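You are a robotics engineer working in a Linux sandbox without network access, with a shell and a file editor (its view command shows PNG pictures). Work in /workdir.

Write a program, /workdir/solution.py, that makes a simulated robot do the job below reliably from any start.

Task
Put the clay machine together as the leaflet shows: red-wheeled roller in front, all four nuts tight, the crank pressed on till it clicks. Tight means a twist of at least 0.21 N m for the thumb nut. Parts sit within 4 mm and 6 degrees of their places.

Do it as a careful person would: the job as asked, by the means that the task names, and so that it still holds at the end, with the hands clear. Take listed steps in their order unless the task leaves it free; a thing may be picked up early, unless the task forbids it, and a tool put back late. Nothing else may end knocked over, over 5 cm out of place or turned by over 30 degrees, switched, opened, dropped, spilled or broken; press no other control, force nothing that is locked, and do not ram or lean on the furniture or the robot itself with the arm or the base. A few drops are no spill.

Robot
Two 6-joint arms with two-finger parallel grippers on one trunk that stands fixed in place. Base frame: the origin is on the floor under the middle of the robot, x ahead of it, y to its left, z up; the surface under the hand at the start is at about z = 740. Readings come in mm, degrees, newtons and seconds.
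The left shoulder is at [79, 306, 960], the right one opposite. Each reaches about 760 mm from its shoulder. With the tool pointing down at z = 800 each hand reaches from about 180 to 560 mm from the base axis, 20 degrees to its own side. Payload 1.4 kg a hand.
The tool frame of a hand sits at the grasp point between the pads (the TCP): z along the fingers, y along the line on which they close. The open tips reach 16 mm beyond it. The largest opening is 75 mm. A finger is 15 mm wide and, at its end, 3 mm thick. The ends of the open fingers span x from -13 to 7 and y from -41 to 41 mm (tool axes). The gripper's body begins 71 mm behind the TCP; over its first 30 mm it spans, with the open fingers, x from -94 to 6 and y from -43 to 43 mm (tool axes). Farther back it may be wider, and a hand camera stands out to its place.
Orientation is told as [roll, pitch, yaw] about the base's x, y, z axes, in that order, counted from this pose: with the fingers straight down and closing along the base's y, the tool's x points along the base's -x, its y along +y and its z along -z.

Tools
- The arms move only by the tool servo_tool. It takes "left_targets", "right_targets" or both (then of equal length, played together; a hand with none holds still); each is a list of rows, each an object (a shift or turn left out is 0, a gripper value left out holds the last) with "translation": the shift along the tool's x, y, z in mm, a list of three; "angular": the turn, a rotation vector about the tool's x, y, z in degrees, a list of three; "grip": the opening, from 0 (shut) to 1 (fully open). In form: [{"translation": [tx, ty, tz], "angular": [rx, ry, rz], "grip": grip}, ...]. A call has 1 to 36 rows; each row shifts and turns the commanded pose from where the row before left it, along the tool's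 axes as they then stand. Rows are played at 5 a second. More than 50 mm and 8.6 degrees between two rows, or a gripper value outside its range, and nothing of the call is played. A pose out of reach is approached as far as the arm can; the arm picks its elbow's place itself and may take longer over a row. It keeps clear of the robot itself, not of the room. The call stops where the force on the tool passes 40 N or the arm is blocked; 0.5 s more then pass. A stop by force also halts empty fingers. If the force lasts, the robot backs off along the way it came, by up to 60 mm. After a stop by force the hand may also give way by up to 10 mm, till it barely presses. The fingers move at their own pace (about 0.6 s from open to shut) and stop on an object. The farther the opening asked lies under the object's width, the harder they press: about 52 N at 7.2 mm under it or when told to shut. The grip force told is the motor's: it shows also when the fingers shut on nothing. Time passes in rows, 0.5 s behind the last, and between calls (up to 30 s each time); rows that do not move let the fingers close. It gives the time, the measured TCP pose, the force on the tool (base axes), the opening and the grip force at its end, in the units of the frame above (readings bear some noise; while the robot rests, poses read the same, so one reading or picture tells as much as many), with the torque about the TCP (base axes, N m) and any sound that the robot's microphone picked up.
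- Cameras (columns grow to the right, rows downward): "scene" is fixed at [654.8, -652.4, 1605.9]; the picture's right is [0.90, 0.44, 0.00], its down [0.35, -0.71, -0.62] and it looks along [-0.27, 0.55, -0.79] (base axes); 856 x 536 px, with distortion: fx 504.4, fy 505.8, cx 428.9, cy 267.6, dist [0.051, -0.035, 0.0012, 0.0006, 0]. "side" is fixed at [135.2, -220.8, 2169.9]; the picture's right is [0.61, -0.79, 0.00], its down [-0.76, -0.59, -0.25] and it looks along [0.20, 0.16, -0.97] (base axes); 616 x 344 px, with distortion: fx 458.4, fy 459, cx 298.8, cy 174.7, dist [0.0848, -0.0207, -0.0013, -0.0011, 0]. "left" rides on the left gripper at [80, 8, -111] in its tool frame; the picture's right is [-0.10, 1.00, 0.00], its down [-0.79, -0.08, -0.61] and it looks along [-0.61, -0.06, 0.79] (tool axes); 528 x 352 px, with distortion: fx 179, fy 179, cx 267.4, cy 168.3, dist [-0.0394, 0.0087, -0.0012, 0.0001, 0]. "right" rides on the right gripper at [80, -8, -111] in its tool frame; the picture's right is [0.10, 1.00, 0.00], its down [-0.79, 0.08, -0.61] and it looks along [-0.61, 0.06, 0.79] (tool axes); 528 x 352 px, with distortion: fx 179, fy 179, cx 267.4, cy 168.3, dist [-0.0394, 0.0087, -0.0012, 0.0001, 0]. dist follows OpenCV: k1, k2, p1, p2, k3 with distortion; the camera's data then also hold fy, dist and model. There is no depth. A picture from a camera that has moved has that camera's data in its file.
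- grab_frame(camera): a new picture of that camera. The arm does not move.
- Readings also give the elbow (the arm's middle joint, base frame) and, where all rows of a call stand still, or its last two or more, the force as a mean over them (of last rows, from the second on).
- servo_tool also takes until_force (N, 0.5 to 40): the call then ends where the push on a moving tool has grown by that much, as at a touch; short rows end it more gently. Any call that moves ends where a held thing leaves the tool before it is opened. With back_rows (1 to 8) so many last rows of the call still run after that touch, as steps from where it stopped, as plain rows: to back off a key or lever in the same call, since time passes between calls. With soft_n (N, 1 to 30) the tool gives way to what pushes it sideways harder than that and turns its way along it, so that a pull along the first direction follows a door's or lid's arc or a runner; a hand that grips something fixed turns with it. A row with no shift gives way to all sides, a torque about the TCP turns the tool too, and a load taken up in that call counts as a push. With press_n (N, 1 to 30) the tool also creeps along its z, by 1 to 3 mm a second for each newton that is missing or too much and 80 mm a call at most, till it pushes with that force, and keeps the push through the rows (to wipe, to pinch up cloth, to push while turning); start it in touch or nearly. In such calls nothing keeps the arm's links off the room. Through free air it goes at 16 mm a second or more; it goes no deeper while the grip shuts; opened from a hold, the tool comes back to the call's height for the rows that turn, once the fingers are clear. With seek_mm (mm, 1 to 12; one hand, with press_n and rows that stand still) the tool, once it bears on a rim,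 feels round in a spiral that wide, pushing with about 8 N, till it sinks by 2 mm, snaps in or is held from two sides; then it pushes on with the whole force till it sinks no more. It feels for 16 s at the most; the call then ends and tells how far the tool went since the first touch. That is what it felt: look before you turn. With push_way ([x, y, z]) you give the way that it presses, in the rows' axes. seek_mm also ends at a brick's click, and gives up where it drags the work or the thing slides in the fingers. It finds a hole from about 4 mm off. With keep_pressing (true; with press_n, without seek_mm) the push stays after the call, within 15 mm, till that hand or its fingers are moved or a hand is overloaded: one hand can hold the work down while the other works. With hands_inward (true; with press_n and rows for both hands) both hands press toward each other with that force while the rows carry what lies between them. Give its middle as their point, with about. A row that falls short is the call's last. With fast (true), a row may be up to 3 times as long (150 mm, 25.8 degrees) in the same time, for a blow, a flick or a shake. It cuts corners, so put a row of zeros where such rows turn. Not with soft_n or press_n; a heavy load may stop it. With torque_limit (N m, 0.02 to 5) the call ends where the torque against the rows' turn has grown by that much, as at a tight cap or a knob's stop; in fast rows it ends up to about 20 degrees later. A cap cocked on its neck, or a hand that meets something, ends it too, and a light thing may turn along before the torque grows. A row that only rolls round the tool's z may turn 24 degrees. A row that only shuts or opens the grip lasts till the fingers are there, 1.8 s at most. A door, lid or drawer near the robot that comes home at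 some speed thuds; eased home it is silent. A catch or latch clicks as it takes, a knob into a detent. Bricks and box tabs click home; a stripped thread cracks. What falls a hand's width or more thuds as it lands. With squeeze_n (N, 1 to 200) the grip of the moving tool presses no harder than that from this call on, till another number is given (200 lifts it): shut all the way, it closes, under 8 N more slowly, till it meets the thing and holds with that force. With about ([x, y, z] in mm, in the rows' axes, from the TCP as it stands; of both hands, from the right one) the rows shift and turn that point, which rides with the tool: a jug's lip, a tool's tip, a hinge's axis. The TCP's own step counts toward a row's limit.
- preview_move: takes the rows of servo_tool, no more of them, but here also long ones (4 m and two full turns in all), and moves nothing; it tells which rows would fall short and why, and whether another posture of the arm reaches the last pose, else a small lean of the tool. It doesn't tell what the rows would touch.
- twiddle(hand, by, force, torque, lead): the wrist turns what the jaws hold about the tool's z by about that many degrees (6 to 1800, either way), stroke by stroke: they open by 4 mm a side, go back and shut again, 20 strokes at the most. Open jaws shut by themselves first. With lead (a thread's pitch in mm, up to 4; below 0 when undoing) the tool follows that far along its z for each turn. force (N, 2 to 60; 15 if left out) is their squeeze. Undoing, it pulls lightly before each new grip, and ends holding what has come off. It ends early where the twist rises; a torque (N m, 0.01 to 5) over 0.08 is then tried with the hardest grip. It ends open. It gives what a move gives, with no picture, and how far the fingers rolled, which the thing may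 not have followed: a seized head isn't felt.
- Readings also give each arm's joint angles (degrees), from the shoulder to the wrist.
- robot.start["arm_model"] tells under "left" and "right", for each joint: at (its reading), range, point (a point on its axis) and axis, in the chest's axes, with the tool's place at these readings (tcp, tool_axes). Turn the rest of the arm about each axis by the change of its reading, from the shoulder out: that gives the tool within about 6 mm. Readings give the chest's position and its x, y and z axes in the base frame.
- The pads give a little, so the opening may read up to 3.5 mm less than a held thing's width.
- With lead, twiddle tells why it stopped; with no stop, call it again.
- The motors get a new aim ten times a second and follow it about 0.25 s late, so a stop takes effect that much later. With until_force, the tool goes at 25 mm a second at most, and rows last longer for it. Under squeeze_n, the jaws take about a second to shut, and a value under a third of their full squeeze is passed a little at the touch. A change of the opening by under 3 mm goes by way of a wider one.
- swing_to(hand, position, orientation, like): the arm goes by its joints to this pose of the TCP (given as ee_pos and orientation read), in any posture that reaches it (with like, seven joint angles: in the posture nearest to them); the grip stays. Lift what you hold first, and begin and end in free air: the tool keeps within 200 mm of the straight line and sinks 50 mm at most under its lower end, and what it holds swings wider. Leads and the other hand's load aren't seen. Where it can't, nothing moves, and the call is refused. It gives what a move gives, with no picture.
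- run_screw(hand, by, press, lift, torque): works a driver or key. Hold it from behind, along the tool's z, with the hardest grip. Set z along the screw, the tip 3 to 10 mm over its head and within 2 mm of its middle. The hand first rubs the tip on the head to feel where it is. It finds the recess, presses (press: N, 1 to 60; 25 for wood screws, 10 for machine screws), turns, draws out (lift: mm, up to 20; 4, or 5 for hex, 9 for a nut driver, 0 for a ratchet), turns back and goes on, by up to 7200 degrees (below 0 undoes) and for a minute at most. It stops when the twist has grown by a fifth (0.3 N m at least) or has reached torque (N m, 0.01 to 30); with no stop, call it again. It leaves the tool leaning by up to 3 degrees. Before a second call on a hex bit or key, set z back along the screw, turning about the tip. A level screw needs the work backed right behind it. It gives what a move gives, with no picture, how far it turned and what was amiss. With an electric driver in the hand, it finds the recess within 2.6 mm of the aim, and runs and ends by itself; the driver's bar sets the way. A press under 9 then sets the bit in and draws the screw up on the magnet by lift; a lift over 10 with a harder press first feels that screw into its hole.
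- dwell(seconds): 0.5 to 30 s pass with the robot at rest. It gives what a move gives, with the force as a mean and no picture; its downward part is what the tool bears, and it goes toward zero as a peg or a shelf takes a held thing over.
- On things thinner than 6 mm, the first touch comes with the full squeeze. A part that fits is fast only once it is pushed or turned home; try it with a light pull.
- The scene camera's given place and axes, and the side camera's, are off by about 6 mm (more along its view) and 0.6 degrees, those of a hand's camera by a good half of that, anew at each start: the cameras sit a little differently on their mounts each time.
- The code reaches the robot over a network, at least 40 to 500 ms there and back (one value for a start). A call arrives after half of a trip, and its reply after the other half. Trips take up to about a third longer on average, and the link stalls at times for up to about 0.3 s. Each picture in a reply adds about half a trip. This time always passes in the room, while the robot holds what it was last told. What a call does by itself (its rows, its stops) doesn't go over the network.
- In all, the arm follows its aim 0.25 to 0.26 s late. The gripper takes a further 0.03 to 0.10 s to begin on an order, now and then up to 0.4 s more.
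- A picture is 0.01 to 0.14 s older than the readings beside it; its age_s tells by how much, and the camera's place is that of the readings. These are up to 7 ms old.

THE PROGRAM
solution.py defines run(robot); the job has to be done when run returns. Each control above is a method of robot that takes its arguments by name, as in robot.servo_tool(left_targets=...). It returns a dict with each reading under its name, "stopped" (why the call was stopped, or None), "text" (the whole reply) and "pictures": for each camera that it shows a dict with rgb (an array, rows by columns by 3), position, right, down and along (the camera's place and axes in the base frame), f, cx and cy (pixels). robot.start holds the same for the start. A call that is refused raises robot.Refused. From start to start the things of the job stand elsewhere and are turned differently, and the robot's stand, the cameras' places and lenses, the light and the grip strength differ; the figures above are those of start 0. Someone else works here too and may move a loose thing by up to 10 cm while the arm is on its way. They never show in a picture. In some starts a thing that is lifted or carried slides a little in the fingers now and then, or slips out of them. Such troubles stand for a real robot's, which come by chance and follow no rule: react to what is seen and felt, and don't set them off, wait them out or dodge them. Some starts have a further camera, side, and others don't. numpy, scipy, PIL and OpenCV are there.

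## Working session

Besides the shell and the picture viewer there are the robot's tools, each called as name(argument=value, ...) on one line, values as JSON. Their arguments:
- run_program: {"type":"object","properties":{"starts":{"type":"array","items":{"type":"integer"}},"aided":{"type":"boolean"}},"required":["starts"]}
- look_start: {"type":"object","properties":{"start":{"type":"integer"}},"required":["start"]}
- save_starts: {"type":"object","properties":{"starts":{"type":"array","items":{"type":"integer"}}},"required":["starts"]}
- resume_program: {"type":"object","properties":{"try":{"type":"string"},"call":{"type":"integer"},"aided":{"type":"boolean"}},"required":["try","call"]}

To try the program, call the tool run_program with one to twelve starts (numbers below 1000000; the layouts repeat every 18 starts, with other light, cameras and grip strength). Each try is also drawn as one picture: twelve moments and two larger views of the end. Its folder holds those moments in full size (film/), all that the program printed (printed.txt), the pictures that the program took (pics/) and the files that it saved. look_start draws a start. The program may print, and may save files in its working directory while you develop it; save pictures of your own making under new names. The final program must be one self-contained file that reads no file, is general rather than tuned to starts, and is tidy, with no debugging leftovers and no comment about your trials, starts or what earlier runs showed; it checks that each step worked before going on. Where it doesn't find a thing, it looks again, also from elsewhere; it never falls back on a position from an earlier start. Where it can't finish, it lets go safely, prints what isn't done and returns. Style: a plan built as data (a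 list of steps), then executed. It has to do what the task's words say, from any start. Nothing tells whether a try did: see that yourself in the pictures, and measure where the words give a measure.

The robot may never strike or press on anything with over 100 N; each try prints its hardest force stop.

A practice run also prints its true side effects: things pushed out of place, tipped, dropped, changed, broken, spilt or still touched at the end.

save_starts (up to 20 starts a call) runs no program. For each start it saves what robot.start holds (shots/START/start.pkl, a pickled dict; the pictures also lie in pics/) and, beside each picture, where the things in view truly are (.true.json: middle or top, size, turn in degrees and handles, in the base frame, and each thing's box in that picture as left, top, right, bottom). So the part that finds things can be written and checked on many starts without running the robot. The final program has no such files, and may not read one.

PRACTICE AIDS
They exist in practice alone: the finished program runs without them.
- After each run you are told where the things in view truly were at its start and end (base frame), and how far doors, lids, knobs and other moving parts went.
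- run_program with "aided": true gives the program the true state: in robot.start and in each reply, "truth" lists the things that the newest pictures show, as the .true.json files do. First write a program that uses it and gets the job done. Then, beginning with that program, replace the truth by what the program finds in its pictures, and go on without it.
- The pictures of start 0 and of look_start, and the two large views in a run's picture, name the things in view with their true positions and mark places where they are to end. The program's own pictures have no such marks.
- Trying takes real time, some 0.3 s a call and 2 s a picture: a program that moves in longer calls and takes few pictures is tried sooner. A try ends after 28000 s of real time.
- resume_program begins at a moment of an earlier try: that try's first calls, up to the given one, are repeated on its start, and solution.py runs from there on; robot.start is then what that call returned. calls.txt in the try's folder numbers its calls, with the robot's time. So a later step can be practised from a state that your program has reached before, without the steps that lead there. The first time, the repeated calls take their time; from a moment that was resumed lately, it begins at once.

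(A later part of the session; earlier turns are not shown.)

View /workdir/v/a.png

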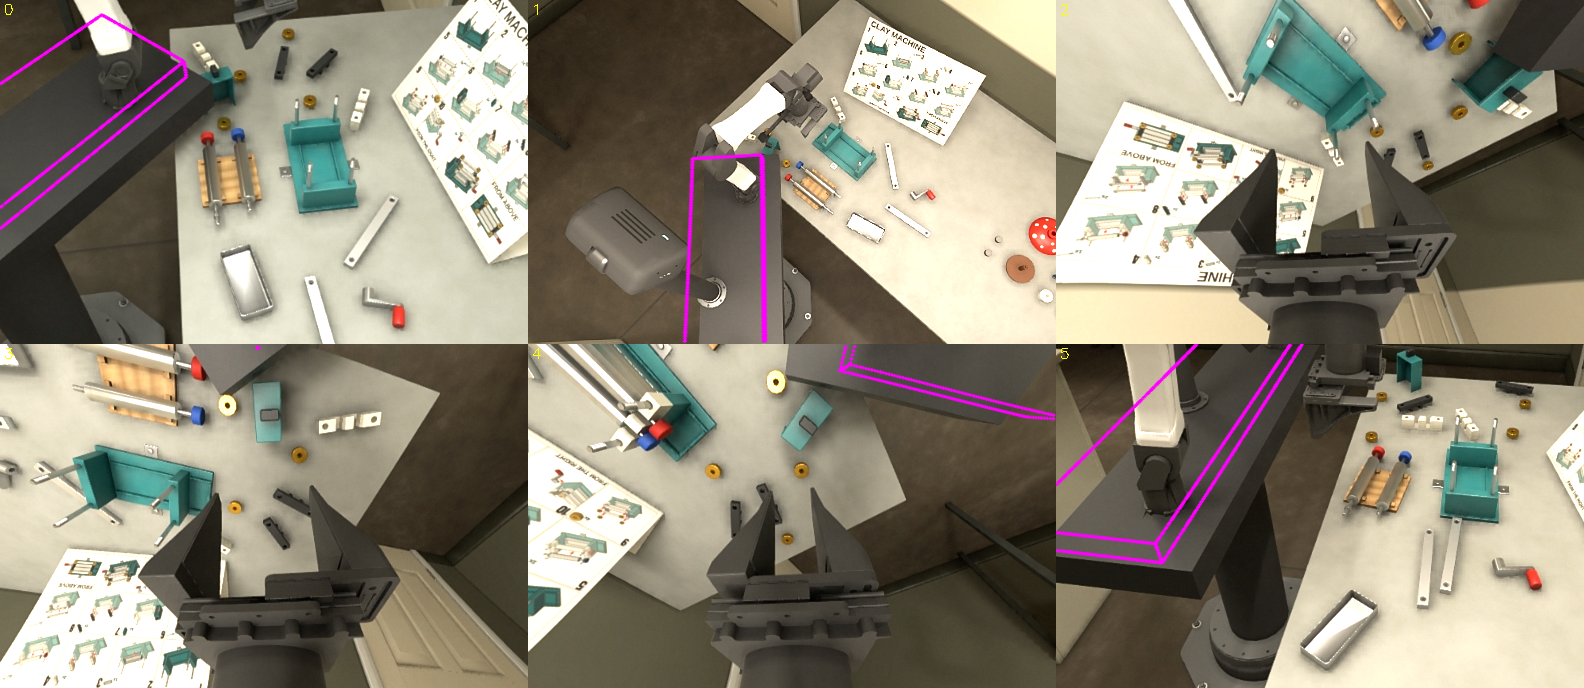

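```bash
cd /workdir && wc -l src/*.py && cat src/00_head.py src/10_geometry.py src/20_linkage.py src/22_drive.py
```

```text
    8 src/00_head.py
  210 src/10_geometry.py
   71 src/20_linkage.py
  108 src/22_drive.py
  112 src/25_shapes.py
   68 src/27_parts.py
  189 src/30_view.py
   74 src/32_calibration.py
  181 src/35_finding.py
  106 src/40_hand.py
  152 src/45_grasps.py
  204 src/50_bench.py
  191 src/60_handling.py
   94 src/65_nuts.py
   39 src/70_crank.py
   82 src/80_plan.py
 1889 total
from dataclasses import dataclass
from functools import cache
from itertools import product

import cv2
import numpy as np
from scipy.spatial import ConvexHull
from scipy.spatial.transform import Rotation
# ---------------------------------------------------------------- geometry

EX, EY, EZ = np.eye(3)


def turn(axis, degrees):
    return cv2.Rodrigues(np.radians(degrees) * np.asarray(axis, float))[0]


def rotvec(rotation):
    return Rotation.from_matrix(rotation).as_rotvec()


def pose(position=(0, 0, 0), rotation=np.eye(3)):
    result = np.eye(4)
    result[:3, :3], result[:3, 3] = rotation, position
    return result


def poses(positions, rotations):
    """A stack of poses."""
    result = np.zeros(np.broadcast_shapes(np.shape(positions)[:-1], np.shape(rotations)[:-2]) + (4, 4))
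    result[..., :3, :3], result[..., :3, 3], result[..., 3, 3] = rotations, positions, 1
    return result


def flat_pose(x, y, z, yaw=0.0):
    return pose((x, y, z), turn(EZ, yaw))


def shifted(a, shift):
    return pose(shift) @ a


def lifted(a, height):
    return shifted(a, height * EZ)


def inverse(a):
    return pose(-a[:3, :3].T @ a[:3, 3], a[:3, :3].T)


def carry(a, points):
    return np.asarray(points, float) @ a[:3, :3].T + a[:3, 3]


def nudge(six):
    """The pose given by a shift (mm) and a rotation vector (radians)."""
    return pose(six[:3], cv2.Rodrigues(np.asarray(six[3:], float))[0])


def as_six(a):
    return np.concatenate([a[..., :3, 3], rotvec(a[..., :3, :3])], -1)


def yaw_of(a):
    return np.degrees(np.arctan2(a[1, 0] - a[0, 1], a[0, 0] + a[1, 1]))


def tilt_of(a):
    return np.degrees(np.arccos(np.clip(a[2, 2], -1, 1)))


def wrap(degrees):
    return (degrees + 180) % 360 - 180


def unit(vectors):
    return vectors / (np.linalg.norm(vectors, axis=-1, keepdims=True) + 1e-12)


def spread(shift, angle):
    """Standard deviations of a pose, from millimetres and degrees."""
    return np.r_[np.broadcast_to(shift, 3), np.radians(np.broadcast_to(angle, 3))]


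def lattice(*spans):
    """All points of a grid; each span is a list of coordinates."""
    return np.stack(np.meshgrid(*spans, indexing="ij"), -1).reshape(-1, len(spans)).astype(float)


def span(limit, step):
    return np.linspace(-limit, limit, 2 * int(np.ceil(limit / step)) + 1)


def levelled(place, height):
    return flat_pose(place[0, 3], place[1, 3], height, yaw_of(place))


class Shape:
    """A union of convex solids, with points sampled along the edges that a picture can show."""

    SPACING = 2.5

    def __init__(self):
        self.solids, self.rods, self.samples = [], [], []

    def add_edge(self, a, b, first, second):
        count = max(1, int(np.linalg.norm(b - a) / self.SPACING + 0.37))
        for share in (np.arange(count) + 0.5) / count:
            self.samples.append((a + share * (b - a), unit(b - a), first, second))

    def prism(self, axis, low, high, outline, edges=True):
        """Extrudes a convex, counter-clockwise outline along a coordinate axis."""
        w, u, v = np.roll(np.eye(3), -axis, axis=0)
        corners = np.array([p * u + q * v for p, q in outline])
        following = np.roll(corners, -1, axis=0)
        normals = unit(np.cross(following - corners, w))
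        self.solids.append((np.vstack([normals, w, -w]), np.r_[(normals * corners).sum(1), high, -low]))
        for i in range(len(corners) if edges else 0):
            self.add_edge(corners[i] + low * w, following[i] + low * w, normals[i], -w)
            self.add_edge(corners[i] + high * w, following[i] + high * w, normals[i], w)
            if normals[i] @ normals[i - 1] < 0.9:
                self.add_edge(corners[i] + low * w, corners[i] + high * w, normals[i], normals[i - 1])
        return self

    def box(self, x, y, z):
        (x0, x1), (y0, y1) = sorted(x), sorted(y)
        return self.prism(2, z[0], z[1], [(x0, y0), (x1, y0), (x1, y1), (x0, y1)])

    def ring(self, axis, level, centre, radius, facing=0):
        """A circular edge: the rim of a rod's end (facing +1 or -1) or of a hole (0)."""
        w, u, v = np.roll(np.eye(3), -axis, axis=0)
        count = 16 if radius < 7.3 else 32
        for angle in np.arange(count) * 2 * np.pi / count:
            out = np.cos(angle) * u + np.sin(angle) * v
            point = level * w + centre[0] * u + centre[1] * v + radius * out
            self.samples.append((point, np.cross(w, out), out * abs(facing), facing * w))
        return self

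    def rod(self, axis, low, high, centre, radius):
        w, u, v = np.roll(np.eye(3), -axis, axis=0)
        angles = np.arange(12) * np.pi / 6
        self.prism(axis, low, high, np.c_[np.cos(angles), np.sin(angles)] * radius + centre, edges=False)
        middle = centre[0] * u + centre[1] * v
        self.rods.append((middle + low * w, middle + high * w, radius))
        return self.ring(axis, low, centre, radius, -1).ring(axis, high, centre, radius, 1)

    def hull(self, corners):
        planes = np.unique(ConvexHull(corners).equations.round(5), axis=0)
        self.solids.append((planes[:, :3], -planes[:, 3]))
        return self

    def line(self, corners):
        for a, b in zip(corners, corners[1:]):
            self.add_edge(a, b, np.zeros(3), np.zeros(3))
        return self

    def contains(self, points, margin=0.0):
        inside = np.zeros(len(points), bool)
        for normals, offsets in self.solids:
            inside |= (points @ normals.T <= offsets + margin).all(1)
        return inside

    def finish(self):
        """Drops the edges that lie buried or flat where two solids meet."""
        points, tangents, first, second = map(np.array, zip(*self.samples))
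        filled = sum(self.contains(points + 0.7 * (i * first + j * second)).astype(int)
                     for i in (-1, 1) for j in (-1, 1))
        self.kept = (filled % 2 == 1) | ~first.any(1)
        self.points, self.tangents = points[self.kept], tangents[self.kept]
        self.low, self.high = points.min(0), points.max(0)
        return self

    def gap(self, points, far=30.0):
        """Roughly how near the nearest of the points comes to the shape; below zero where one is inside."""
        points = points[((points > self.low - far) & (points < self.high + far)).all(1)]
        return min([far, *((points @ normals.T - offsets).max(1).min(initial=far) for normals, offsets in self.solids)])

    def hides(self, eye, points, margin=-0.25):
        """Tells for each point whether this shape lies between it and the eye."""
        hidden = np.zeros(len(points), bool)
        for normals, offsets in self.solids:
            gap = offsets + margin - normals @ eye
            rate = (points - eye) @ normals.T + 1e-9
            share = gap / rate
            enter = np.where(rate < 0, share, 0).max(1)
            leave = np.where(rate > 0, share, 1).min(1)
            hidden |= np.maximum(enter, 0) < np.minimum(leave, 1)
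        return hidden

    def contours(self, eye):
        """All edge points and their directions, with the rods' outlines as the eye sees them."""
        points, tangents = [self.points], [self.tangents]
        for a, b, radius in self.rods:
            along = unit(b - a)
            toward = eye - a - along * ((eye - a) @ along)
            lean = min(radius / (np.linalg.norm(toward) + 1e-9), 1)
            count = max(1, int(np.linalg.norm(b - a) / self.SPACING + 0.37))
            line = a + np.outer((np.arange(count) + 0.5) / count, b - a)
            for side in (-1, 1):
                out = lean * unit(toward) + side * np.sqrt(1 - lean ** 2) * np.cross(along, unit(toward))
                points.append(line + radius * out)
                tangents.append(np.tile(along, (count, 1)))
        return np.vstack(points), np.vstack(tangents)


class Assembly:
    """Several shapes, each at its own place, that are seen as one."""

    def __init__(self, members):
        self.members = [(shape, place, inverse(place)) for shape, place in members]

    def hides(self, eye, points, margin=-0.25):
        return np.any([shape.hides(carry(back, eye), carry(back, points), margin) for shape, _, back in self.members], 0)

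    def contours(self, eye):
        found = [(place, *shape.contours(carry(back, eye))) for shape, place, back in self.members]
        return (np.vstack([carry(place, points) for place, points, _ in found]),
                np.vstack([tangents @ place[:3, :3].T for place, _, tangents in found]))
# ---------------------------------------------------------------- arm kinematics

JOINTS = [0, 1, 3, 4, 5, 6]


def angle_about(axis, a, b):
    """The turn about an axis, in degrees, that brings direction a to direction b."""
    return np.degrees(np.arctan2(np.cross(a, b) @ axis, (a * b).sum(-1) - (a @ axis) * (b @ axis)))


def moved(motions, vector, weight=1):
    """A point (weight 1) or a direction (weight 0) after each of the motions."""
    return motions[..., :3, :3] @ vector + weight * motions[..., :3, 3]


class Linkage:
    """The nominal geometry of one arm; angles and poses may come in stacks."""

    def __init__(self, start, side):
        model = start["arm_model"][side]
        chest = pose(start["chest position"], Rotation.from_matrix(np.transpose(start["chest axes"])).as_matrix())
        self.zero = np.array(model["at"])[JOINTS]
        self.limits = np.array(model["range"])[JOINTS]
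        self.points = carry(chest, np.array(model["point"])[JOINTS])
        self.axes = unit(np.array(model["axis"])[JOINTS] @ chest[:3, :3].T)
        self.home = chest @ pose(model["tcp"], Rotation.from_matrix(np.transpose(model["tool_axes"])).as_matrix())
        self.twists = np.zeros((6, 4, 4))
        for twist, axis, point in zip(self.twists, self.axes, self.points):
            twist[:3, :3], twist[:3, 3] = np.cross(np.eye(3), axis), np.cross(point, axis)

    def spin(self, joint, degrees):
        angle, twist = np.radians(degrees)[..., None, None], self.twists[joint]
        return np.eye(4) + np.sin(angle) * twist + (1 - np.cos(angle)) * (twist @ twist)

    def links(self, angles):
        """How each link has moved from where the model shows it."""
        motions = [self.spin(0, angles[..., 0] - self.zero[0])]
        for joint in range(1, 6):
            motions.append(motions[-1] @ self.spin(joint, angles[..., joint] - self.zero[joint]))
        return motions

    def forward(self, angles):
        return self.links(angles)[-1] @ self.home

    def jacobian(self, angles):
        """Shift (mm) and turn (radians) of the tool for one radian of each joint, in the base's axes."""
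        motions = self.links(angles)
        tool = (motions[-1] @ self.home)[:3, 3]
        axes = np.array([moved(motion, axis, 0) for motion, axis in zip(motions, self.axes)])
        points = np.array([moved(motion, point) for motion, point in zip(motions, self.points)])
        return np.c_[np.cross(axes, tool - points), axes].T

    def solve(self, tool):
        """Joint angles for tool poses. Beyond its reach the arm comes out stretched straight."""
        points, axes, normal = self.points, self.axes, self.axes[1]
        wrist = points[4] + axes[4] * ((points[5] - points[4]) @ axes[4])
        motion = tool @ inverse(self.home)
        base = angle_about(axes[0], wrist - points[0], moved(motion, wrist) - points[0])
        motion = self.spin(0, -base) @ motion
        last = moved(motion, axes[5], 0)
        lean = np.degrees(np.arcsin(np.clip(last @ normal, -1, 1)) - np.arcsin(axes[5] @ normal))
        lean = lean * np.sign(np.cross(axes[4], axes[5]) @ normal)
        pitch = angle_about(normal, moved(self.spin(4, lean), axes[5], 0), last)
        rest = self.spin(4, -lean) @ self.spin(3, -pitch) @ motion
        roll = angle_about(axes[5], axes[4], moved(rest, axes[4], 0))
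        upper, fore = points[2] - points[1], points[3] - points[2]
        span = moved(motion, wrist) + moved(self.spin(3, pitch), points[3] - wrist, 0) - points[1]
        bend = ((span ** 2).sum(-1) - upper @ upper - fore @ fore) / (2 * np.sqrt((upper @ upper) * (fore @ fore)))
        elbow = np.degrees(np.arccos(np.clip(bend, -1, 1))) - angle_about(normal, upper, fore)
        shoulder = angle_about(normal, upper + moved(self.spin(2, elbow), fore, 0), span)
        return wrap(self.zero + np.stack([base, shoulder, elbow, pitch - shoulder - elbow, lean, roll], -1))
# ---------------------------------------------------------------- moving the joints

STIFFNESS = np.array([80, 80, 80, 12, 10, 10]) * 1000.0


def read_pose(reply, side):
    rotation = Rotation.from_euler("xyz", reply[side + "_orientation"], degrees=True).as_matrix()
    return pose(reply[side + "_ee_pos"], rotation * [-1, 1, -1])


def eased(count):
    share = np.linspace(0, 1, count + 1)[1:]
    return share * share * (3 - 2 * share)


class Drive:
    """Moves one arm through joint angles, leading each joint by the lag that friction and load cause."""

    def __init__(self, robot, side):
        self.robot, self.side = robot, side
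        self.linkage = Linkage(robot.start, side)
        self.lag = np.array([0.4, 1.55, 0.85, 0.85, 0.9, 0.95])
        self.sag = np.zeros(6)
        self.weight = 0.0
        self.adrift = False
        self.slack = np.zeros(6)
        self.aim = self.angles = self.linkage.solve(read_pose(robot.start, side))
        self.read(robot.start)

    def read(self, reply):
        before, self.reply = self.angles, reply
        self.angles = self.linkage.solve(read_pose(reply, self.side))
        self.slack = np.clip(self.slack + (self.angles - before) / 0.2, -1, 1)
        self.width = reply[self.side + "_width"]
        self.force = np.array(reply[self.side + "_contact_force"])
        self.torque = np.array(reply[self.side + "_ft_torque"])
        self.heard = str(reply.get("heard", ""))
        if "commanded pose is now the measured" in reply["text"]:
            self.aim = self.angles

    def rows_to(self, aim):
        """The rows that lead from the present aim to the next."""
        count = 1
        while True:
            poses = self.linkage.forward(np.linspace(self.aim, aim, count + 1))
            steps = as_six(np.linalg.inv(poses[:-1]) @ poses[1:])
            shifts, turns = steps[:, :3], np.degrees(steps[:, 3:])
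            if np.linalg.norm(shifts, axis=1).max() < 49 and np.linalg.norm(turns, axis=1).max() < 8.5:
                self.aim = aim
                return [{"translation": s.tolist(), "angular": t.tolist()} for s, t in zip(shifts, turns)]
            count += 1

    def send(self, aims, grips=None, **options):
        """Plays the aims, with the openings (mm) that grips gives by index; tells whether all were played."""
        waiting = list(enumerate(aims))
        while waiting:
            rows = []
            while waiting and len(rows) < 33:
                index, aim = waiting.pop(0)
                rows += self.rows_to(aim)
                if grips and index in grips:
                    rows[-1]["grip"] = float(np.clip(grips[index] / 75, 0, 1))
            self.read(self.robot.servo_tool(**{self.side + "_targets": rows}, **options))
            if any("out of reach" in key for key in self.reply):
                self.adrift = True
            if self.reply["stopped"] or self.adrift:
                return False
        return True

    def relax(self):
        """Takes the aim back to where the arm is, so that it stops pressing."""
        self.send([self.resting(self.angles)] * 2)

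    def anchor(self):
        """Commands the present pose outright, so that the aim is known again."""
        self.aim, self.adrift = self.resting(self.angles), False
        tool = self.linkage.forward(self.aim)
        orientation = Rotation.from_matrix(tool[:3, :3] * [-1, 1, -1]).as_euler("xyz", degrees=True)
        self.read(self.robot.swing_to(hand=self.side, position=tool[:3, 3].tolist(), orientation=orientation.tolist(),
                                      like=self.reply[self.side + "_joint angles"]))

    def yielding(self, angles, force):
        """How far, in degrees, the aims must lead the joints for the tool to push with a force."""
        return np.degrees(np.asarray(force) @ self.linkage.jacobian(angles)[:3] / STIFFNESS)

    def resting(self, angles):
        return angles + self.sag + self.yielding(angles, self.weight * EZ)

    def leading(self, path, start):
        """Aims for a path of joint angles, and the way in which each joint moves last."""
        aims, ways, turned = [], np.zeros(6), start
        for angles in path:
            moves = abs(angles - turned) > 0.12 * (ways * (angles - turned) <= 0)
            ways = np.where(moves, np.sign(angles - turned), ways)
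            turned = np.where(moves, angles, turned)
            aims.append(self.resting(angles) + ways * self.lag)
        return aims, ways

    def follow(self, path, grip=None, free=True):
        """Takes the joints along a path. In free air, what they miss by corrects the next lead."""
        before = self.angles
        aims, ways = self.leading(path, before)
        done = self.send([*aims, aims[-1], self.resting(path[-1])], None if grip is None else {0: grip})
        if done and free:
            miss = np.clip(path[-1] - self.angles, -0.8, 0.8) * abs(ways)
            self.sag = np.clip(self.sag + 0.25 * miss, -3, 3)
            self.lag = np.clip(self.lag + 0.1 * miss * ways, 0.1, 2.5)
        return done
```

```bash
cd /workdir && cat src/25_shapes.py src/27_parts.py src/30_view.py
```

```text
# ---------------------------------------------------------------- the gripper and the machine's parts
# Machine axes: x away from the robot, y to its left, z up, from the table midway between the studs.

TABLE = 740.0
STUD_X, STUD_Y, STUD_TOP, WALL_TOP, PLATE_TOP = 37.0, 75.0, 127.0, 60.0, 9.0

# Cross-sections of a finger in tool axes: z, far x, near x, thickness.
FINGER = np.array([(16, 4.5, 5.4, 1.4), (13.5, -5.4, 6.5, 2.4), (10, -9.1, 6.5, 3.2), (6, -12.7, 6.5, 3.9),
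                   (-1, -18.5, 6.5, 5.1), (-9.5, -23.6, 6.5, 6.6), (-14, -26.4, 6.5, 7.8), (-22, -31.5, 6.5, 11.2),
                   (-31, -38, 6.5, 15), (-42, -45, 6.5, 19.6), (-52, -50, 6.5, 23.6), (-70, -60, 6.5, 26)])


def finger_outline(width):
    """The edges of both fingers that the hand's camera sees against the background."""
    z, far, near, thickness = FINGER.T
    shape = Shape()
    for side in (-1, 1):
        shape.line(np.c_[near, side * (width / 2 + thickness), z][:11])
        shape.line(np.c_[far, np.full(len(z), side * width / 2), z][:8])
    return shape.finish()


def finger_sections(width, side):
    return np.array([[(far, side * width / 2, z), (near, side * width / 2, z),
                      (near, side * (width / 2 + thickness), z), (far, side * (width / 2 + thickness), z)]
                     for z, far, near, thickness in FINGER])


@cache
def gripper_points(width):
    """Points on the fingers, the gripper's body and its camera, in tool axes."""
    fingers = []
    for z in np.r_[16, np.arange(13.5, -70, -6)]:
        far, near, thickness = (np.interp(-z, -FINGER[:, 0], column) for column in FINGER.T[1:])
        faces = np.outer((-1, 1), (width / 2, width / 2 + thickness)).ravel()
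        fingers.append(lattice(np.linspace(far, near, 2 + int((near - far) / 7)), faces, [z]))
    body = lattice(np.linspace(-94, 6, 13), np.linspace(-43, 43, 11), [-71])
    back = lattice((-94, -44, 6), (-50, 0, 50), (-101, -140))
    stalk = lattice(np.linspace(16, 76, 6), (-20, 0, 20), [-125])
    camera = lattice((75, 88, 101), (-21, -7, 7, 21), (-110, -135))
    return np.vstack([*fingers, body, back, stalk, camera])


def frame_shape():
    shape = Shape().box((-54.8, 54.8), (-88.8, 126.8), (2, PLATE_TOP))
    for side in (-1, 1):
        shape.box((-47.3, 47.3), (side * STUD_Y - 8.5, side * STUD_Y + 8.5), (PLATE_TOP, WALL_TOP))
        shape.box((side * 27.9, side * 31.2), (8.5 - STUD_Y, STUD_Y - 8.5), (PLATE_TOP, 11))
        shape.box((side * 33.4, side * 36.9), (STUD_Y + 8.5, 123.9), (PLATE_TOP, 10.5))
        for row in (-1, 1):
            shape.rod(2, WALL_TOP, STUD_TOP, (row * STUD_X, side * STUD_Y), 3.85)
    return shape.box((-33.4, 33.4), (120.4, 123.9), (PLATE_TOP, 10.5)).finish()


def block_shape():
    shape = Shape().box((-47, 47), (-9, 9), (0, 7))
    shape.prism(1, -9, 9, [(7, -8.8), (21.8, -8.8), (28, -6.1), (28, 6.1), (21.8, 8.8), (7, 8.8)])
    for side in (-1, 1):
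        outline = [(7, 18.2), (21.8, 18.2), (28, 20.9), (28, 47), (7, 47)]
        shape.prism(1, -9, 9, [(z, side * x) for z, x in outline[::side]]).ring(2, 28, (side * STUD_X, 0), 4.55)
    return shape.finish()


def keeper_shape():
    shape = Shape().box((-46.9, 46.9), (-8.85, 8.85), (0, 11))
    for side in (-1, 1):
        shape.box((side * 10.5, side * 16.5), (-7.5, 7.5), (-12, 0)).ring(2, 11, (side * STUD_X, 0), 4.55)
    return shape.finish()


def bar_shape():
    shape = Shape().box((-8.9, 8.9), (-86, 86), (0, 12))
    return shape.ring(2, 12, (0, -STUD_Y), 4.7).ring(2, 12, (0, STUD_Y), 4.7).finish()


def nut_shape():
    return Shape().rod(2, 6, 16, (0, 0), 13.65).rod(2, 0, 6, (0, 0), 9).ring(2, 16, (0, 0), 3.9).finish()


def roller_shape(driven):
    shape = Shape().rod(1, -64.5, 64.5, (0, 0), 12.55).rod(1, 64.5, 90, (0, 0), 3.8).rod(1, 90, 103, (0, 0), 12.7)
    if driven:
        shape.rod(1, -94, -89.5, (0, 0), 6.3)
    return shape.rod(1, -109.5 if driven else -88, -64.5, (0, 0), 3.8).finish()


def pan_shape():
    shape = Shape().box((-26.3, 26.3), (-61.3, 61.3), (0, 1.2))
    for side in (-1, 1):
        shape.box((side * 26.3, side * 27.5), (-58, 58), (0, 20)).box((-23, 23), (side * 61.3, side * 62.5), (0, 20))
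    shape.finish()
    level = abs(shape.tangents[:, 2]) < 0.5
    shape.points, shape.tangents = shape.points[level], shape.tangents[level]
    return shape


def cover_shape():
    shape = Shape().box((-33, 33), (-16.5, 16.5), (82, 85)).box((-33, 33), (13.5, 16.5), (0, 82))
    for side in (-1, 1):
        shape.box((side * 30, side * 33), (-16.5, 13.5), (0, 82))
    return shape.box((-5.4, 5.4), (-8.7, 12.7), (85, 103)).finish()


def crank_shape():
    shape = Shape().rod(1, -25.8, 0, (0, 0), 10).rod(1, -57.6, -25.8, (0, 50), 9.5).rod(1, -25.8, -20.1, (0, 50), 7.8)
    return shape.box((0, 50), (-25.8, -20.1), (-7.8, 7.8)).ring(1, 0, (0, 0), 4.3).finish()


def leaflet_shape():
    """The standing leaflet: the room that it takes up, and the outline of its face."""
    corners = np.array([(-96, -210, 0), (-96, 210, 0), (38, 210, 265), (38, -210, 265), (96, -210, 0), (96, 210, 0)])
    return Shape().hull(corners + (0.6, 0, 0)).line(corners[[0, 1, 2, 3, 0]]).finish()
@dataclass(eq=False)
class Kind:
    """One sort of part. Its axes are those that it has in the finished machine."""

    name: str
    shape: Shape
    count: int = 1
    rest: float = 0.0             # height of its origin while it lies ready
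    top: float = 0.0              # height of the outline by which it is found
    paint: tuple = ("grey", ())   # its telling colour, and spots that have it
    turns: tuple = (0, 180)       # turns about the vertical after which it looks the same
    holds: tuple = ()             # where the fingertips go, the tool's azimuth there, the width between the pads
    makeshifts: tuple = ()        # further holds, good enough to bring it to a better spot
    opening: float = 24.0         # how much wider than the part the fingers come down
    skew: float = 0.0             # degrees by which the closing jaws may turn it on the table
    lean: float = 0.0             # degrees by which it may be tilted across the jaws while it is set in
    weight: float = 0.5           # newtons


def holds(spots, azimuths, width):
    return tuple((tuple(spot), azimuth, width) for spot in spots for azimuth in azimuths)


ALONG, ACROSS = (0, 180), (-90, 90)
WHEEL = lattice((-5, 5), (94, 99), [4])
FRAME = Kind("frame", frame_shape())
LEAFLET = Kind("leaflet", leaflet_shape())
PAN = Kind("crumb pan", pan_shape(), top=20, paint=("grey", lattice((-15, 15), (-45, 0, 45), [20])),
           holds=holds([(0, y, 5) for y in (0, -20, 20)], ACROSS, 55), lean=8)
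BLOCK = Kind("bearing block", block_shape(), 2, top=28, paint=("pale", lattice((-27, -3, 3, 27), (-4, 4), [28])),
             holds=holds([(0, 0, 4)], ALONG, 18), makeshifts=holds(lattice((-35, 35), [0], [4]), ALONG, 18), skew=45)
DRIVE_ROLLER = Kind("drive roller", roller_shape(True), rest=20, paint=("red", WHEEL), turns=(0,),
                    holds=holds([(0, 0, -8)], ACROSS, 26), lean=16, weight=2)
IDLE_ROLLER = Kind("idle roller", roller_shape(False), rest=20, paint=("blue", WHEEL), turns=(0,),
                   holds=holds([(0, 0, -7)], ACROSS, 26), lean=16, weight=2)
COVER = Kind("drive cover", cover_shape(), top=85, paint=("teal", lattice((-26, -16, 16, 26), (-8, 8), [85])), turns=(0,),
             holds=holds([(0, 2, 88)], ALONG, 21.4) + holds([(0, 2, 88)], ACROSS, 10.8),
             makeshifts=holds(lattice((-20, 20), [0], [68]), ALONG, 33), skew=24)
KEEPER = Kind("roller keeper", keeper_shape(), 2, rest=12, top=11, paint=("dark", lattice(span(26, 13), (-4, 4), [11])),
              holds=holds([(0, 0, -1)], ALONG, 18), makeshifts=holds(lattice((-35, 35), [0], [-1]), ALONG, 18), skew=45)
BAR = Kind("tie bar", bar_shape(), 2, top=12, paint=("grey", lattice((-4, 4), span(60, 30), [12])),
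           holds=holds([(0, y, 1.5) for y in (0, -25, 25)], ACROSS, 18),
           makeshifts=holds(lattice([0], (-60, 60), [1.5]), ACROSS, 18), skew=35, lean=16)
NUT = Kind("thumb nut", nut_shape(), 4, top=16, paint=("brass", lattice((-6, 6), (-6, 6), [16])),
           turns=tuple(range(0, 360, 15)), holds=holds([(0, 0, 3)], (0,), 27.6))
CRANK = Kind("crank", crank_shape(), rest=10, paint=("red", lattice((46, 53), (-34, -42, -50), [3])), turns=(0,),
             holds=holds([(25, -23, -6)], ALONG, 5.6),
             makeshifts=holds([(0, -12, -7)], ACROSS, 20) + holds([(50, -42, -7)], ACROSS, 19), opening=16, skew=15)
PARTS = PAN, BLOCK, DRIVE_ROLLER, IDLE_ROLLER, COVER, KEEPER, BAR, NUT, CRANK


@dataclass(eq=False)
class Thing:
    kind: Kind
    place: np.ndarray
    fitted: bool = False

    def gap(self, points):
        return self.kind.shape.gap(carry(inverse(self.place), points))

    def distance(self, place):
        return np.linalg.norm(self.place[:3, 3] - place[:3, 3])

    def points(self):
        return carry(self.place, self.kind.shape.points)

    def overlaps(self, other, margin=-1.0):
        return self.distance(other.place) < 330 and min(self.gap(other.points()), other.gap(self.points())) < margin
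# ---------------------------------------------------------------- pictures and edge fitting

class View:
    """One picture with its lens, prepared for measuring edges."""

    def __init__(self, picture):
        self.rgb = picture["rgb"]
        self.size = np.array(self.rgb.shape[1::-1])
        self.focal = np.array([picture["f"], picture.get("fy", picture["f"])])
        self.centre = np.array([picture["cx"], picture["cy"]])
        self.lens = np.array(picture.get("dist", np.zeros(5)), float)
        axes = np.array([picture["right"], picture["down"], picture["along"]], float).T
        self.camera = pose(picture["position"], Rotation.from_matrix(axes).as_matrix())
        smooth = cv2.GaussianBlur(self.rgb.astype(np.float32), (0, 0), 0.6)
        mixing = np.array([[0.33, 0.34, 0.33], [0.7, -0.7, 0], [0.35, 0.35, -0.7]], np.float32)
        self.channels = smooth @ mixing.T
        self.brightness = cv2.GaussianBlur(self.channels[..., 0], (0, 0), 3)
        self.free = np.ones(self.rgb.shape[:2], np.uint8)
        self.maps = {}

    def project(self, points):
        """Pixels of points that are given in the camera's axes."""
        x, y = np.moveaxis(np.clip(points[..., :2] / np.maximum(points[..., 2:], 1), -2.2, 2.2), -1, 0)
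        k1, k2, p1, p2 = self.lens[:4]
        r2 = x * x + y * y
        near = np.minimum(r2, 4.0 if self.focal[0] < 250 else 1.3)
        radial = 1 + k1 * near + k2 * near * near
        bent = np.stack([x * radial + 2 * p1 * x * y + p2 * (r2 + 2 * x * x),
                         y * radial + p1 * (r2 + 2 * y * y) + 2 * p2 * x * y], -1)
        return bent * self.focal + self.centre

    def rays(self, pixels):
        """Directions, in the camera's axes, of the given pixels."""
        matrix = np.array([[self.focal[0], 0, self.centre[0]], [0, self.focal[1], self.centre[1]], [0, 0, 1]])
        flat = cv2.undistortPoints(np.array(pixels, float).reshape(-1, 1, 2), matrix, self.lens).reshape(-1, 2)
        return np.c_[flat, np.ones(len(flat))]

    def sample(self, image, pixels, how=cv2.INTER_LINEAR):
        spots = np.asarray(pixels, np.float32).reshape(-1, 2)
        grid = np.pad(spots, ((0, 64 - len(spots) % 64), (0, 0))).reshape(-1, 64, 2)
        values = cv2.remap(image, grid, None, how, borderMode=cv2.BORDER_REPLICATE).reshape(-1, *image.shape[2:])
        return values[:len(spots)].reshape(np.shape(pixels)[:-1] + image.shape[2:])

    def mask_gripper(self, tool, width):
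        """Leaves out what the gripper covers; tool is its pose in the camera's axes."""
        covered = np.zeros_like(self.free)
        body = [(6, y, z) for y in (-width / 2 - 27, width / 2 + 27) for z in (-65, -120)]
        pieces = [np.vstack(pair) for side in (-1, 1) for sections in [finger_sections(width, side)]
                  for pair in zip(sections, sections[1:])]
        for corners in [*pieces, body, [(6, y, z) for y in (-46, 46) for z in (-69, -190)]]:
            pixels = self.project(carry(tool, corners)).astype(np.float32)
            cv2.fillConvexPoly(covered, np.rint(cv2.convexHull(pixels)).astype(int), 1)
        self.free = 1 - cv2.dilate(covered, cv2.getStructuringElement(cv2.MORPH_ELLIPSE, (5, 5)))
        self.maps = {}

    def shows(self, points):
        pixels = self.project(points)
        inside = (points[:, 2] > 15) & (pixels > 2).all(1) & (pixels < self.size - 3).all(1)
        return inside & (self.sample(self.free, pixels, cv2.INTER_NEAREST) > 0)

    def visible_edges(self, shape, place, others=(), whole=False):
        """Edge points and directions of a shape at a place (camera axes) that nothing covers, or only itself."""
        eye = inverse(place)[:3, 3]
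        points, tangents = shape.contours(eye)
        seen = carry(place, points)
        keep = (whole | self.shows(seen)) & ~shape.hides(eye, points)
        for other, other_place in others:
            back = inverse(other_place)
            keep[keep] = ~other.hides(back[:3, 3], carry(back, seen[keep]), 0.3)
        cells = np.floor(self.project(seen[keep]) / 1.6) @ (1, 4096)
        apart = np.flatnonzero(keep)[np.sort(np.unique(cells, return_index=True)[1])]
        return points[apart], tangents[apart]

    def normals(self, seen, directions):
        along = unit(self.project(seen + 0.2 * directions) - self.project(seen))
        return np.c_[-along[:, 1], along[:, 0]]

    def edge_peaks(self, pixels, normals, reach):
        """Offsets and strengths of the edges met along each normal, up to reach pixels away."""
        steps = np.arange(-reach - 1, reach + 1.01, 0.5)
        line = pixels[:, None] + steps[None, :, None] * normals[:, None]
        along = (normals[:, ::-1] * [1, -1])[:, None]
        profile = sum(self.sample(self.channels, line + k * along, cv2.INTER_CUBIC) for k in (-1.2, 0, 1.2)) / 3
        slope = np.linalg.norm(profile[:, 2:] - profile[:, :-2], axis=2)
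        before, here, after = slope[:, :-2], slope[:, 1:-1], slope[:, 2:]
        offsets = steps[2:-2] + 0.25 * (after - before) / np.maximum(2 * here - before - after, 1e-6)
        contrast = here / (self.sample(self.brightness, line[:, 2:-2]) + 25)
        peak = (here > before) & (here >= after) & (contrast > 0.014)
        peak &= self.sample(self.free, line[:, 2:-2], cv2.INTER_NEAREST) > 0
        return np.where(peak, offsets, 0), np.where(peak, contrast / (contrast + 0.04), 0)

    def edge_maps(self, blur):
        """For eight directions, how near each pixel lies to an edge that runs that way."""
        if blur not in self.maps:
            gx, gy = (cv2.Sobel(self.channels, cv2.CV_32F, *order, scale=0.125) for order in ((1, 0), (0, 1)))
            xx, xy, yy = (gx * gx).sum(2), (gx * gy).sum(2), (gy * gy).sum(2)
            angle, slope = 0.5 * np.arctan2(2 * xy, xx - yy), np.sqrt(xx + yy)
            rows, columns = np.indices(slope.shape, np.float32)
            ahead, behind = (cv2.remap(slope, columns + k * np.cos(angle), rows + k * np.sin(angle), cv2.INTER_LINEAR)
                             for k in (1, -1))
            contrast = np.maximum(slope / (self.brightness + 25) - 0.012, 0)
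            strength = contrast / (contrast + 0.03) * (slope >= np.maximum(ahead, behind))
            layers = [cv2.GaussianBlur(strength * np.cos(angle - k * np.pi / 8) ** 16, (0, 0), blur) for k in range(8)]
            layers = np.minimum(np.array(layers) * 2.5 * blur, 1)
            self.maps[blur] = (layers - 0.6 * layers.mean(0)) * self.free
        return self.maps[blur]

    def edge_score(self, pixels, normals, blur):
        """The mean support that sets of edge pixels (last but one axis) find in the picture."""
        ways = np.rint(np.arctan2(normals[..., 1], normals[..., 0]) * 8 / np.pi).astype(int) % 8
        spots = np.rint(pixels).astype(int)
        inside = ((spots >= 0) & (spots < self.size)).all(-1)
        spots = np.clip(spots, 0, self.size - 1)
        return (self.edge_maps(blur)[ways, spots[..., 1], spots[..., 0]] * inside).mean(-1)


class Fit:
    """A shape's place in the camera's axes, with its covariance and how well the edges agree."""

    def __init__(self, place, covariance=np.eye(6) * 1e6, score=0.0, count=0):
        self.place, self.covariance, self.score, self.count = place, covariance, score, count
        self.support = (score - 0.2) * count


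def match_edges(view, points, tangents, place, reach):
    """Measures the picture's edges near the given ones, and how these move with the pose."""
    seen = carry(place, points)
    pixels = view.project(seen)
    normals = view.normals(seen, tangents @ place[:3, :3].T)
    slope = np.stack([((view.project(seen + 0.1 * axis) - pixels) * normals).sum(1) for axis in place[:3, :3].T], 1)
    jacobian = 10 * np.c_[slope, np.cross(points, slope)]
    return (jacobian, *view.edge_peaks(pixels, normals, reach))


def best_peaks(offsets, strengths, predicted, width):
    misses = offsets - predicted[:, None]
    weights = strengths / (1 + (misses / width) ** 2) ** 2
    rows, pick = np.arange(len(offsets)), weights.argmax(1)
    return offsets[rows, pick], weights[rows, pick]


def fit_shape(view, shape, guess, sigma, others=(), start=None, widths=(3.0, 1.8, 1.0, 0.7)):
    """Moves a shape from its guessed place until its edges lie on the picture's.

    sigma is how far the guess may be off: six deviations in the shape's axes, or a covariance.
    """
    prior = np.linalg.inv(np.diag(sigma ** 2) if np.ndim(sigma) == 1 else sigma)
    place = guess if start is None else start
    for width in widths:
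        points, tangents = view.visible_edges(shape, place, others)
        if len(points) < 12:
            return Fit(guess)
        jacobian, offsets, strengths = match_edges(view, points, tangents, place, np.ceil(2 * width + 1))
        drift, step = as_six(inverse(guess) @ place), np.zeros(6)
        trust = 1 / (0.6 + 0.5 * width) ** 2
        for _ in range(6):
            found, weights = best_peaks(offsets, strengths, jacobian @ step, width)
            information = trust * (jacobian.T * weights) @ jacobian + prior
            step = np.linalg.solve(information, trust * jacobian.T @ (weights * found) - prior @ drift)
        place = place @ nudge(step)
    score = best_peaks(offsets, strengths, jacobian @ step, 1.2)[1].mean()
    return Fit(place, np.linalg.inv(information), score, len(points))


def thin_out(count, most):
    return np.linspace(0, count - 1, min(count, most)).astype(int)


def sweep(view, shape, guess, reach, roll, others=(), keep=4):
    """The most promising places that turning the camera by up to reach and roll degrees gives a shape."""
    points, tangents = view.visible_edges(shape, guess, others)
    if len(points) < 12:
        return []
    some = thin_out(len(points), 90)
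    seen, directions = carry(guess, points[some]), tangents[some] @ guess[:3, :3].T
    sight = unit(seen.mean(0))
    across = unit(np.cross(sight, EY))
    pitch = np.degrees(2.2 / view.focal[0])
    pans = np.arange(-np.ceil(reach / pitch), np.ceil(reach / pitch) + 1) * pitch
    rolls = np.arange(-np.ceil(roll / 3), np.ceil(roll / 3) + 1) * 3
    grid = np.stack(np.meshgrid(pans, pans, rolls), -1).reshape(-1, 3)
    turns = Rotation.from_rotvec(grid @ [across, np.cross(sight, across), sight], degrees=True).as_matrix()
    scores = view.edge_score(view.project(seen @ turns.transpose(0, 2, 1)), view.normals(seen, directions), 2.0)
    places = []
    while len(places) < keep and scores.max() > 0:
        best = scores.argmax()
        places.append(pose(rotation=turns[best]) @ guess)
        scores[np.linalg.norm((grid - grid[best]) / [pitch, pitch, 4], axis=1) < 2.1] = 0
    return places
```

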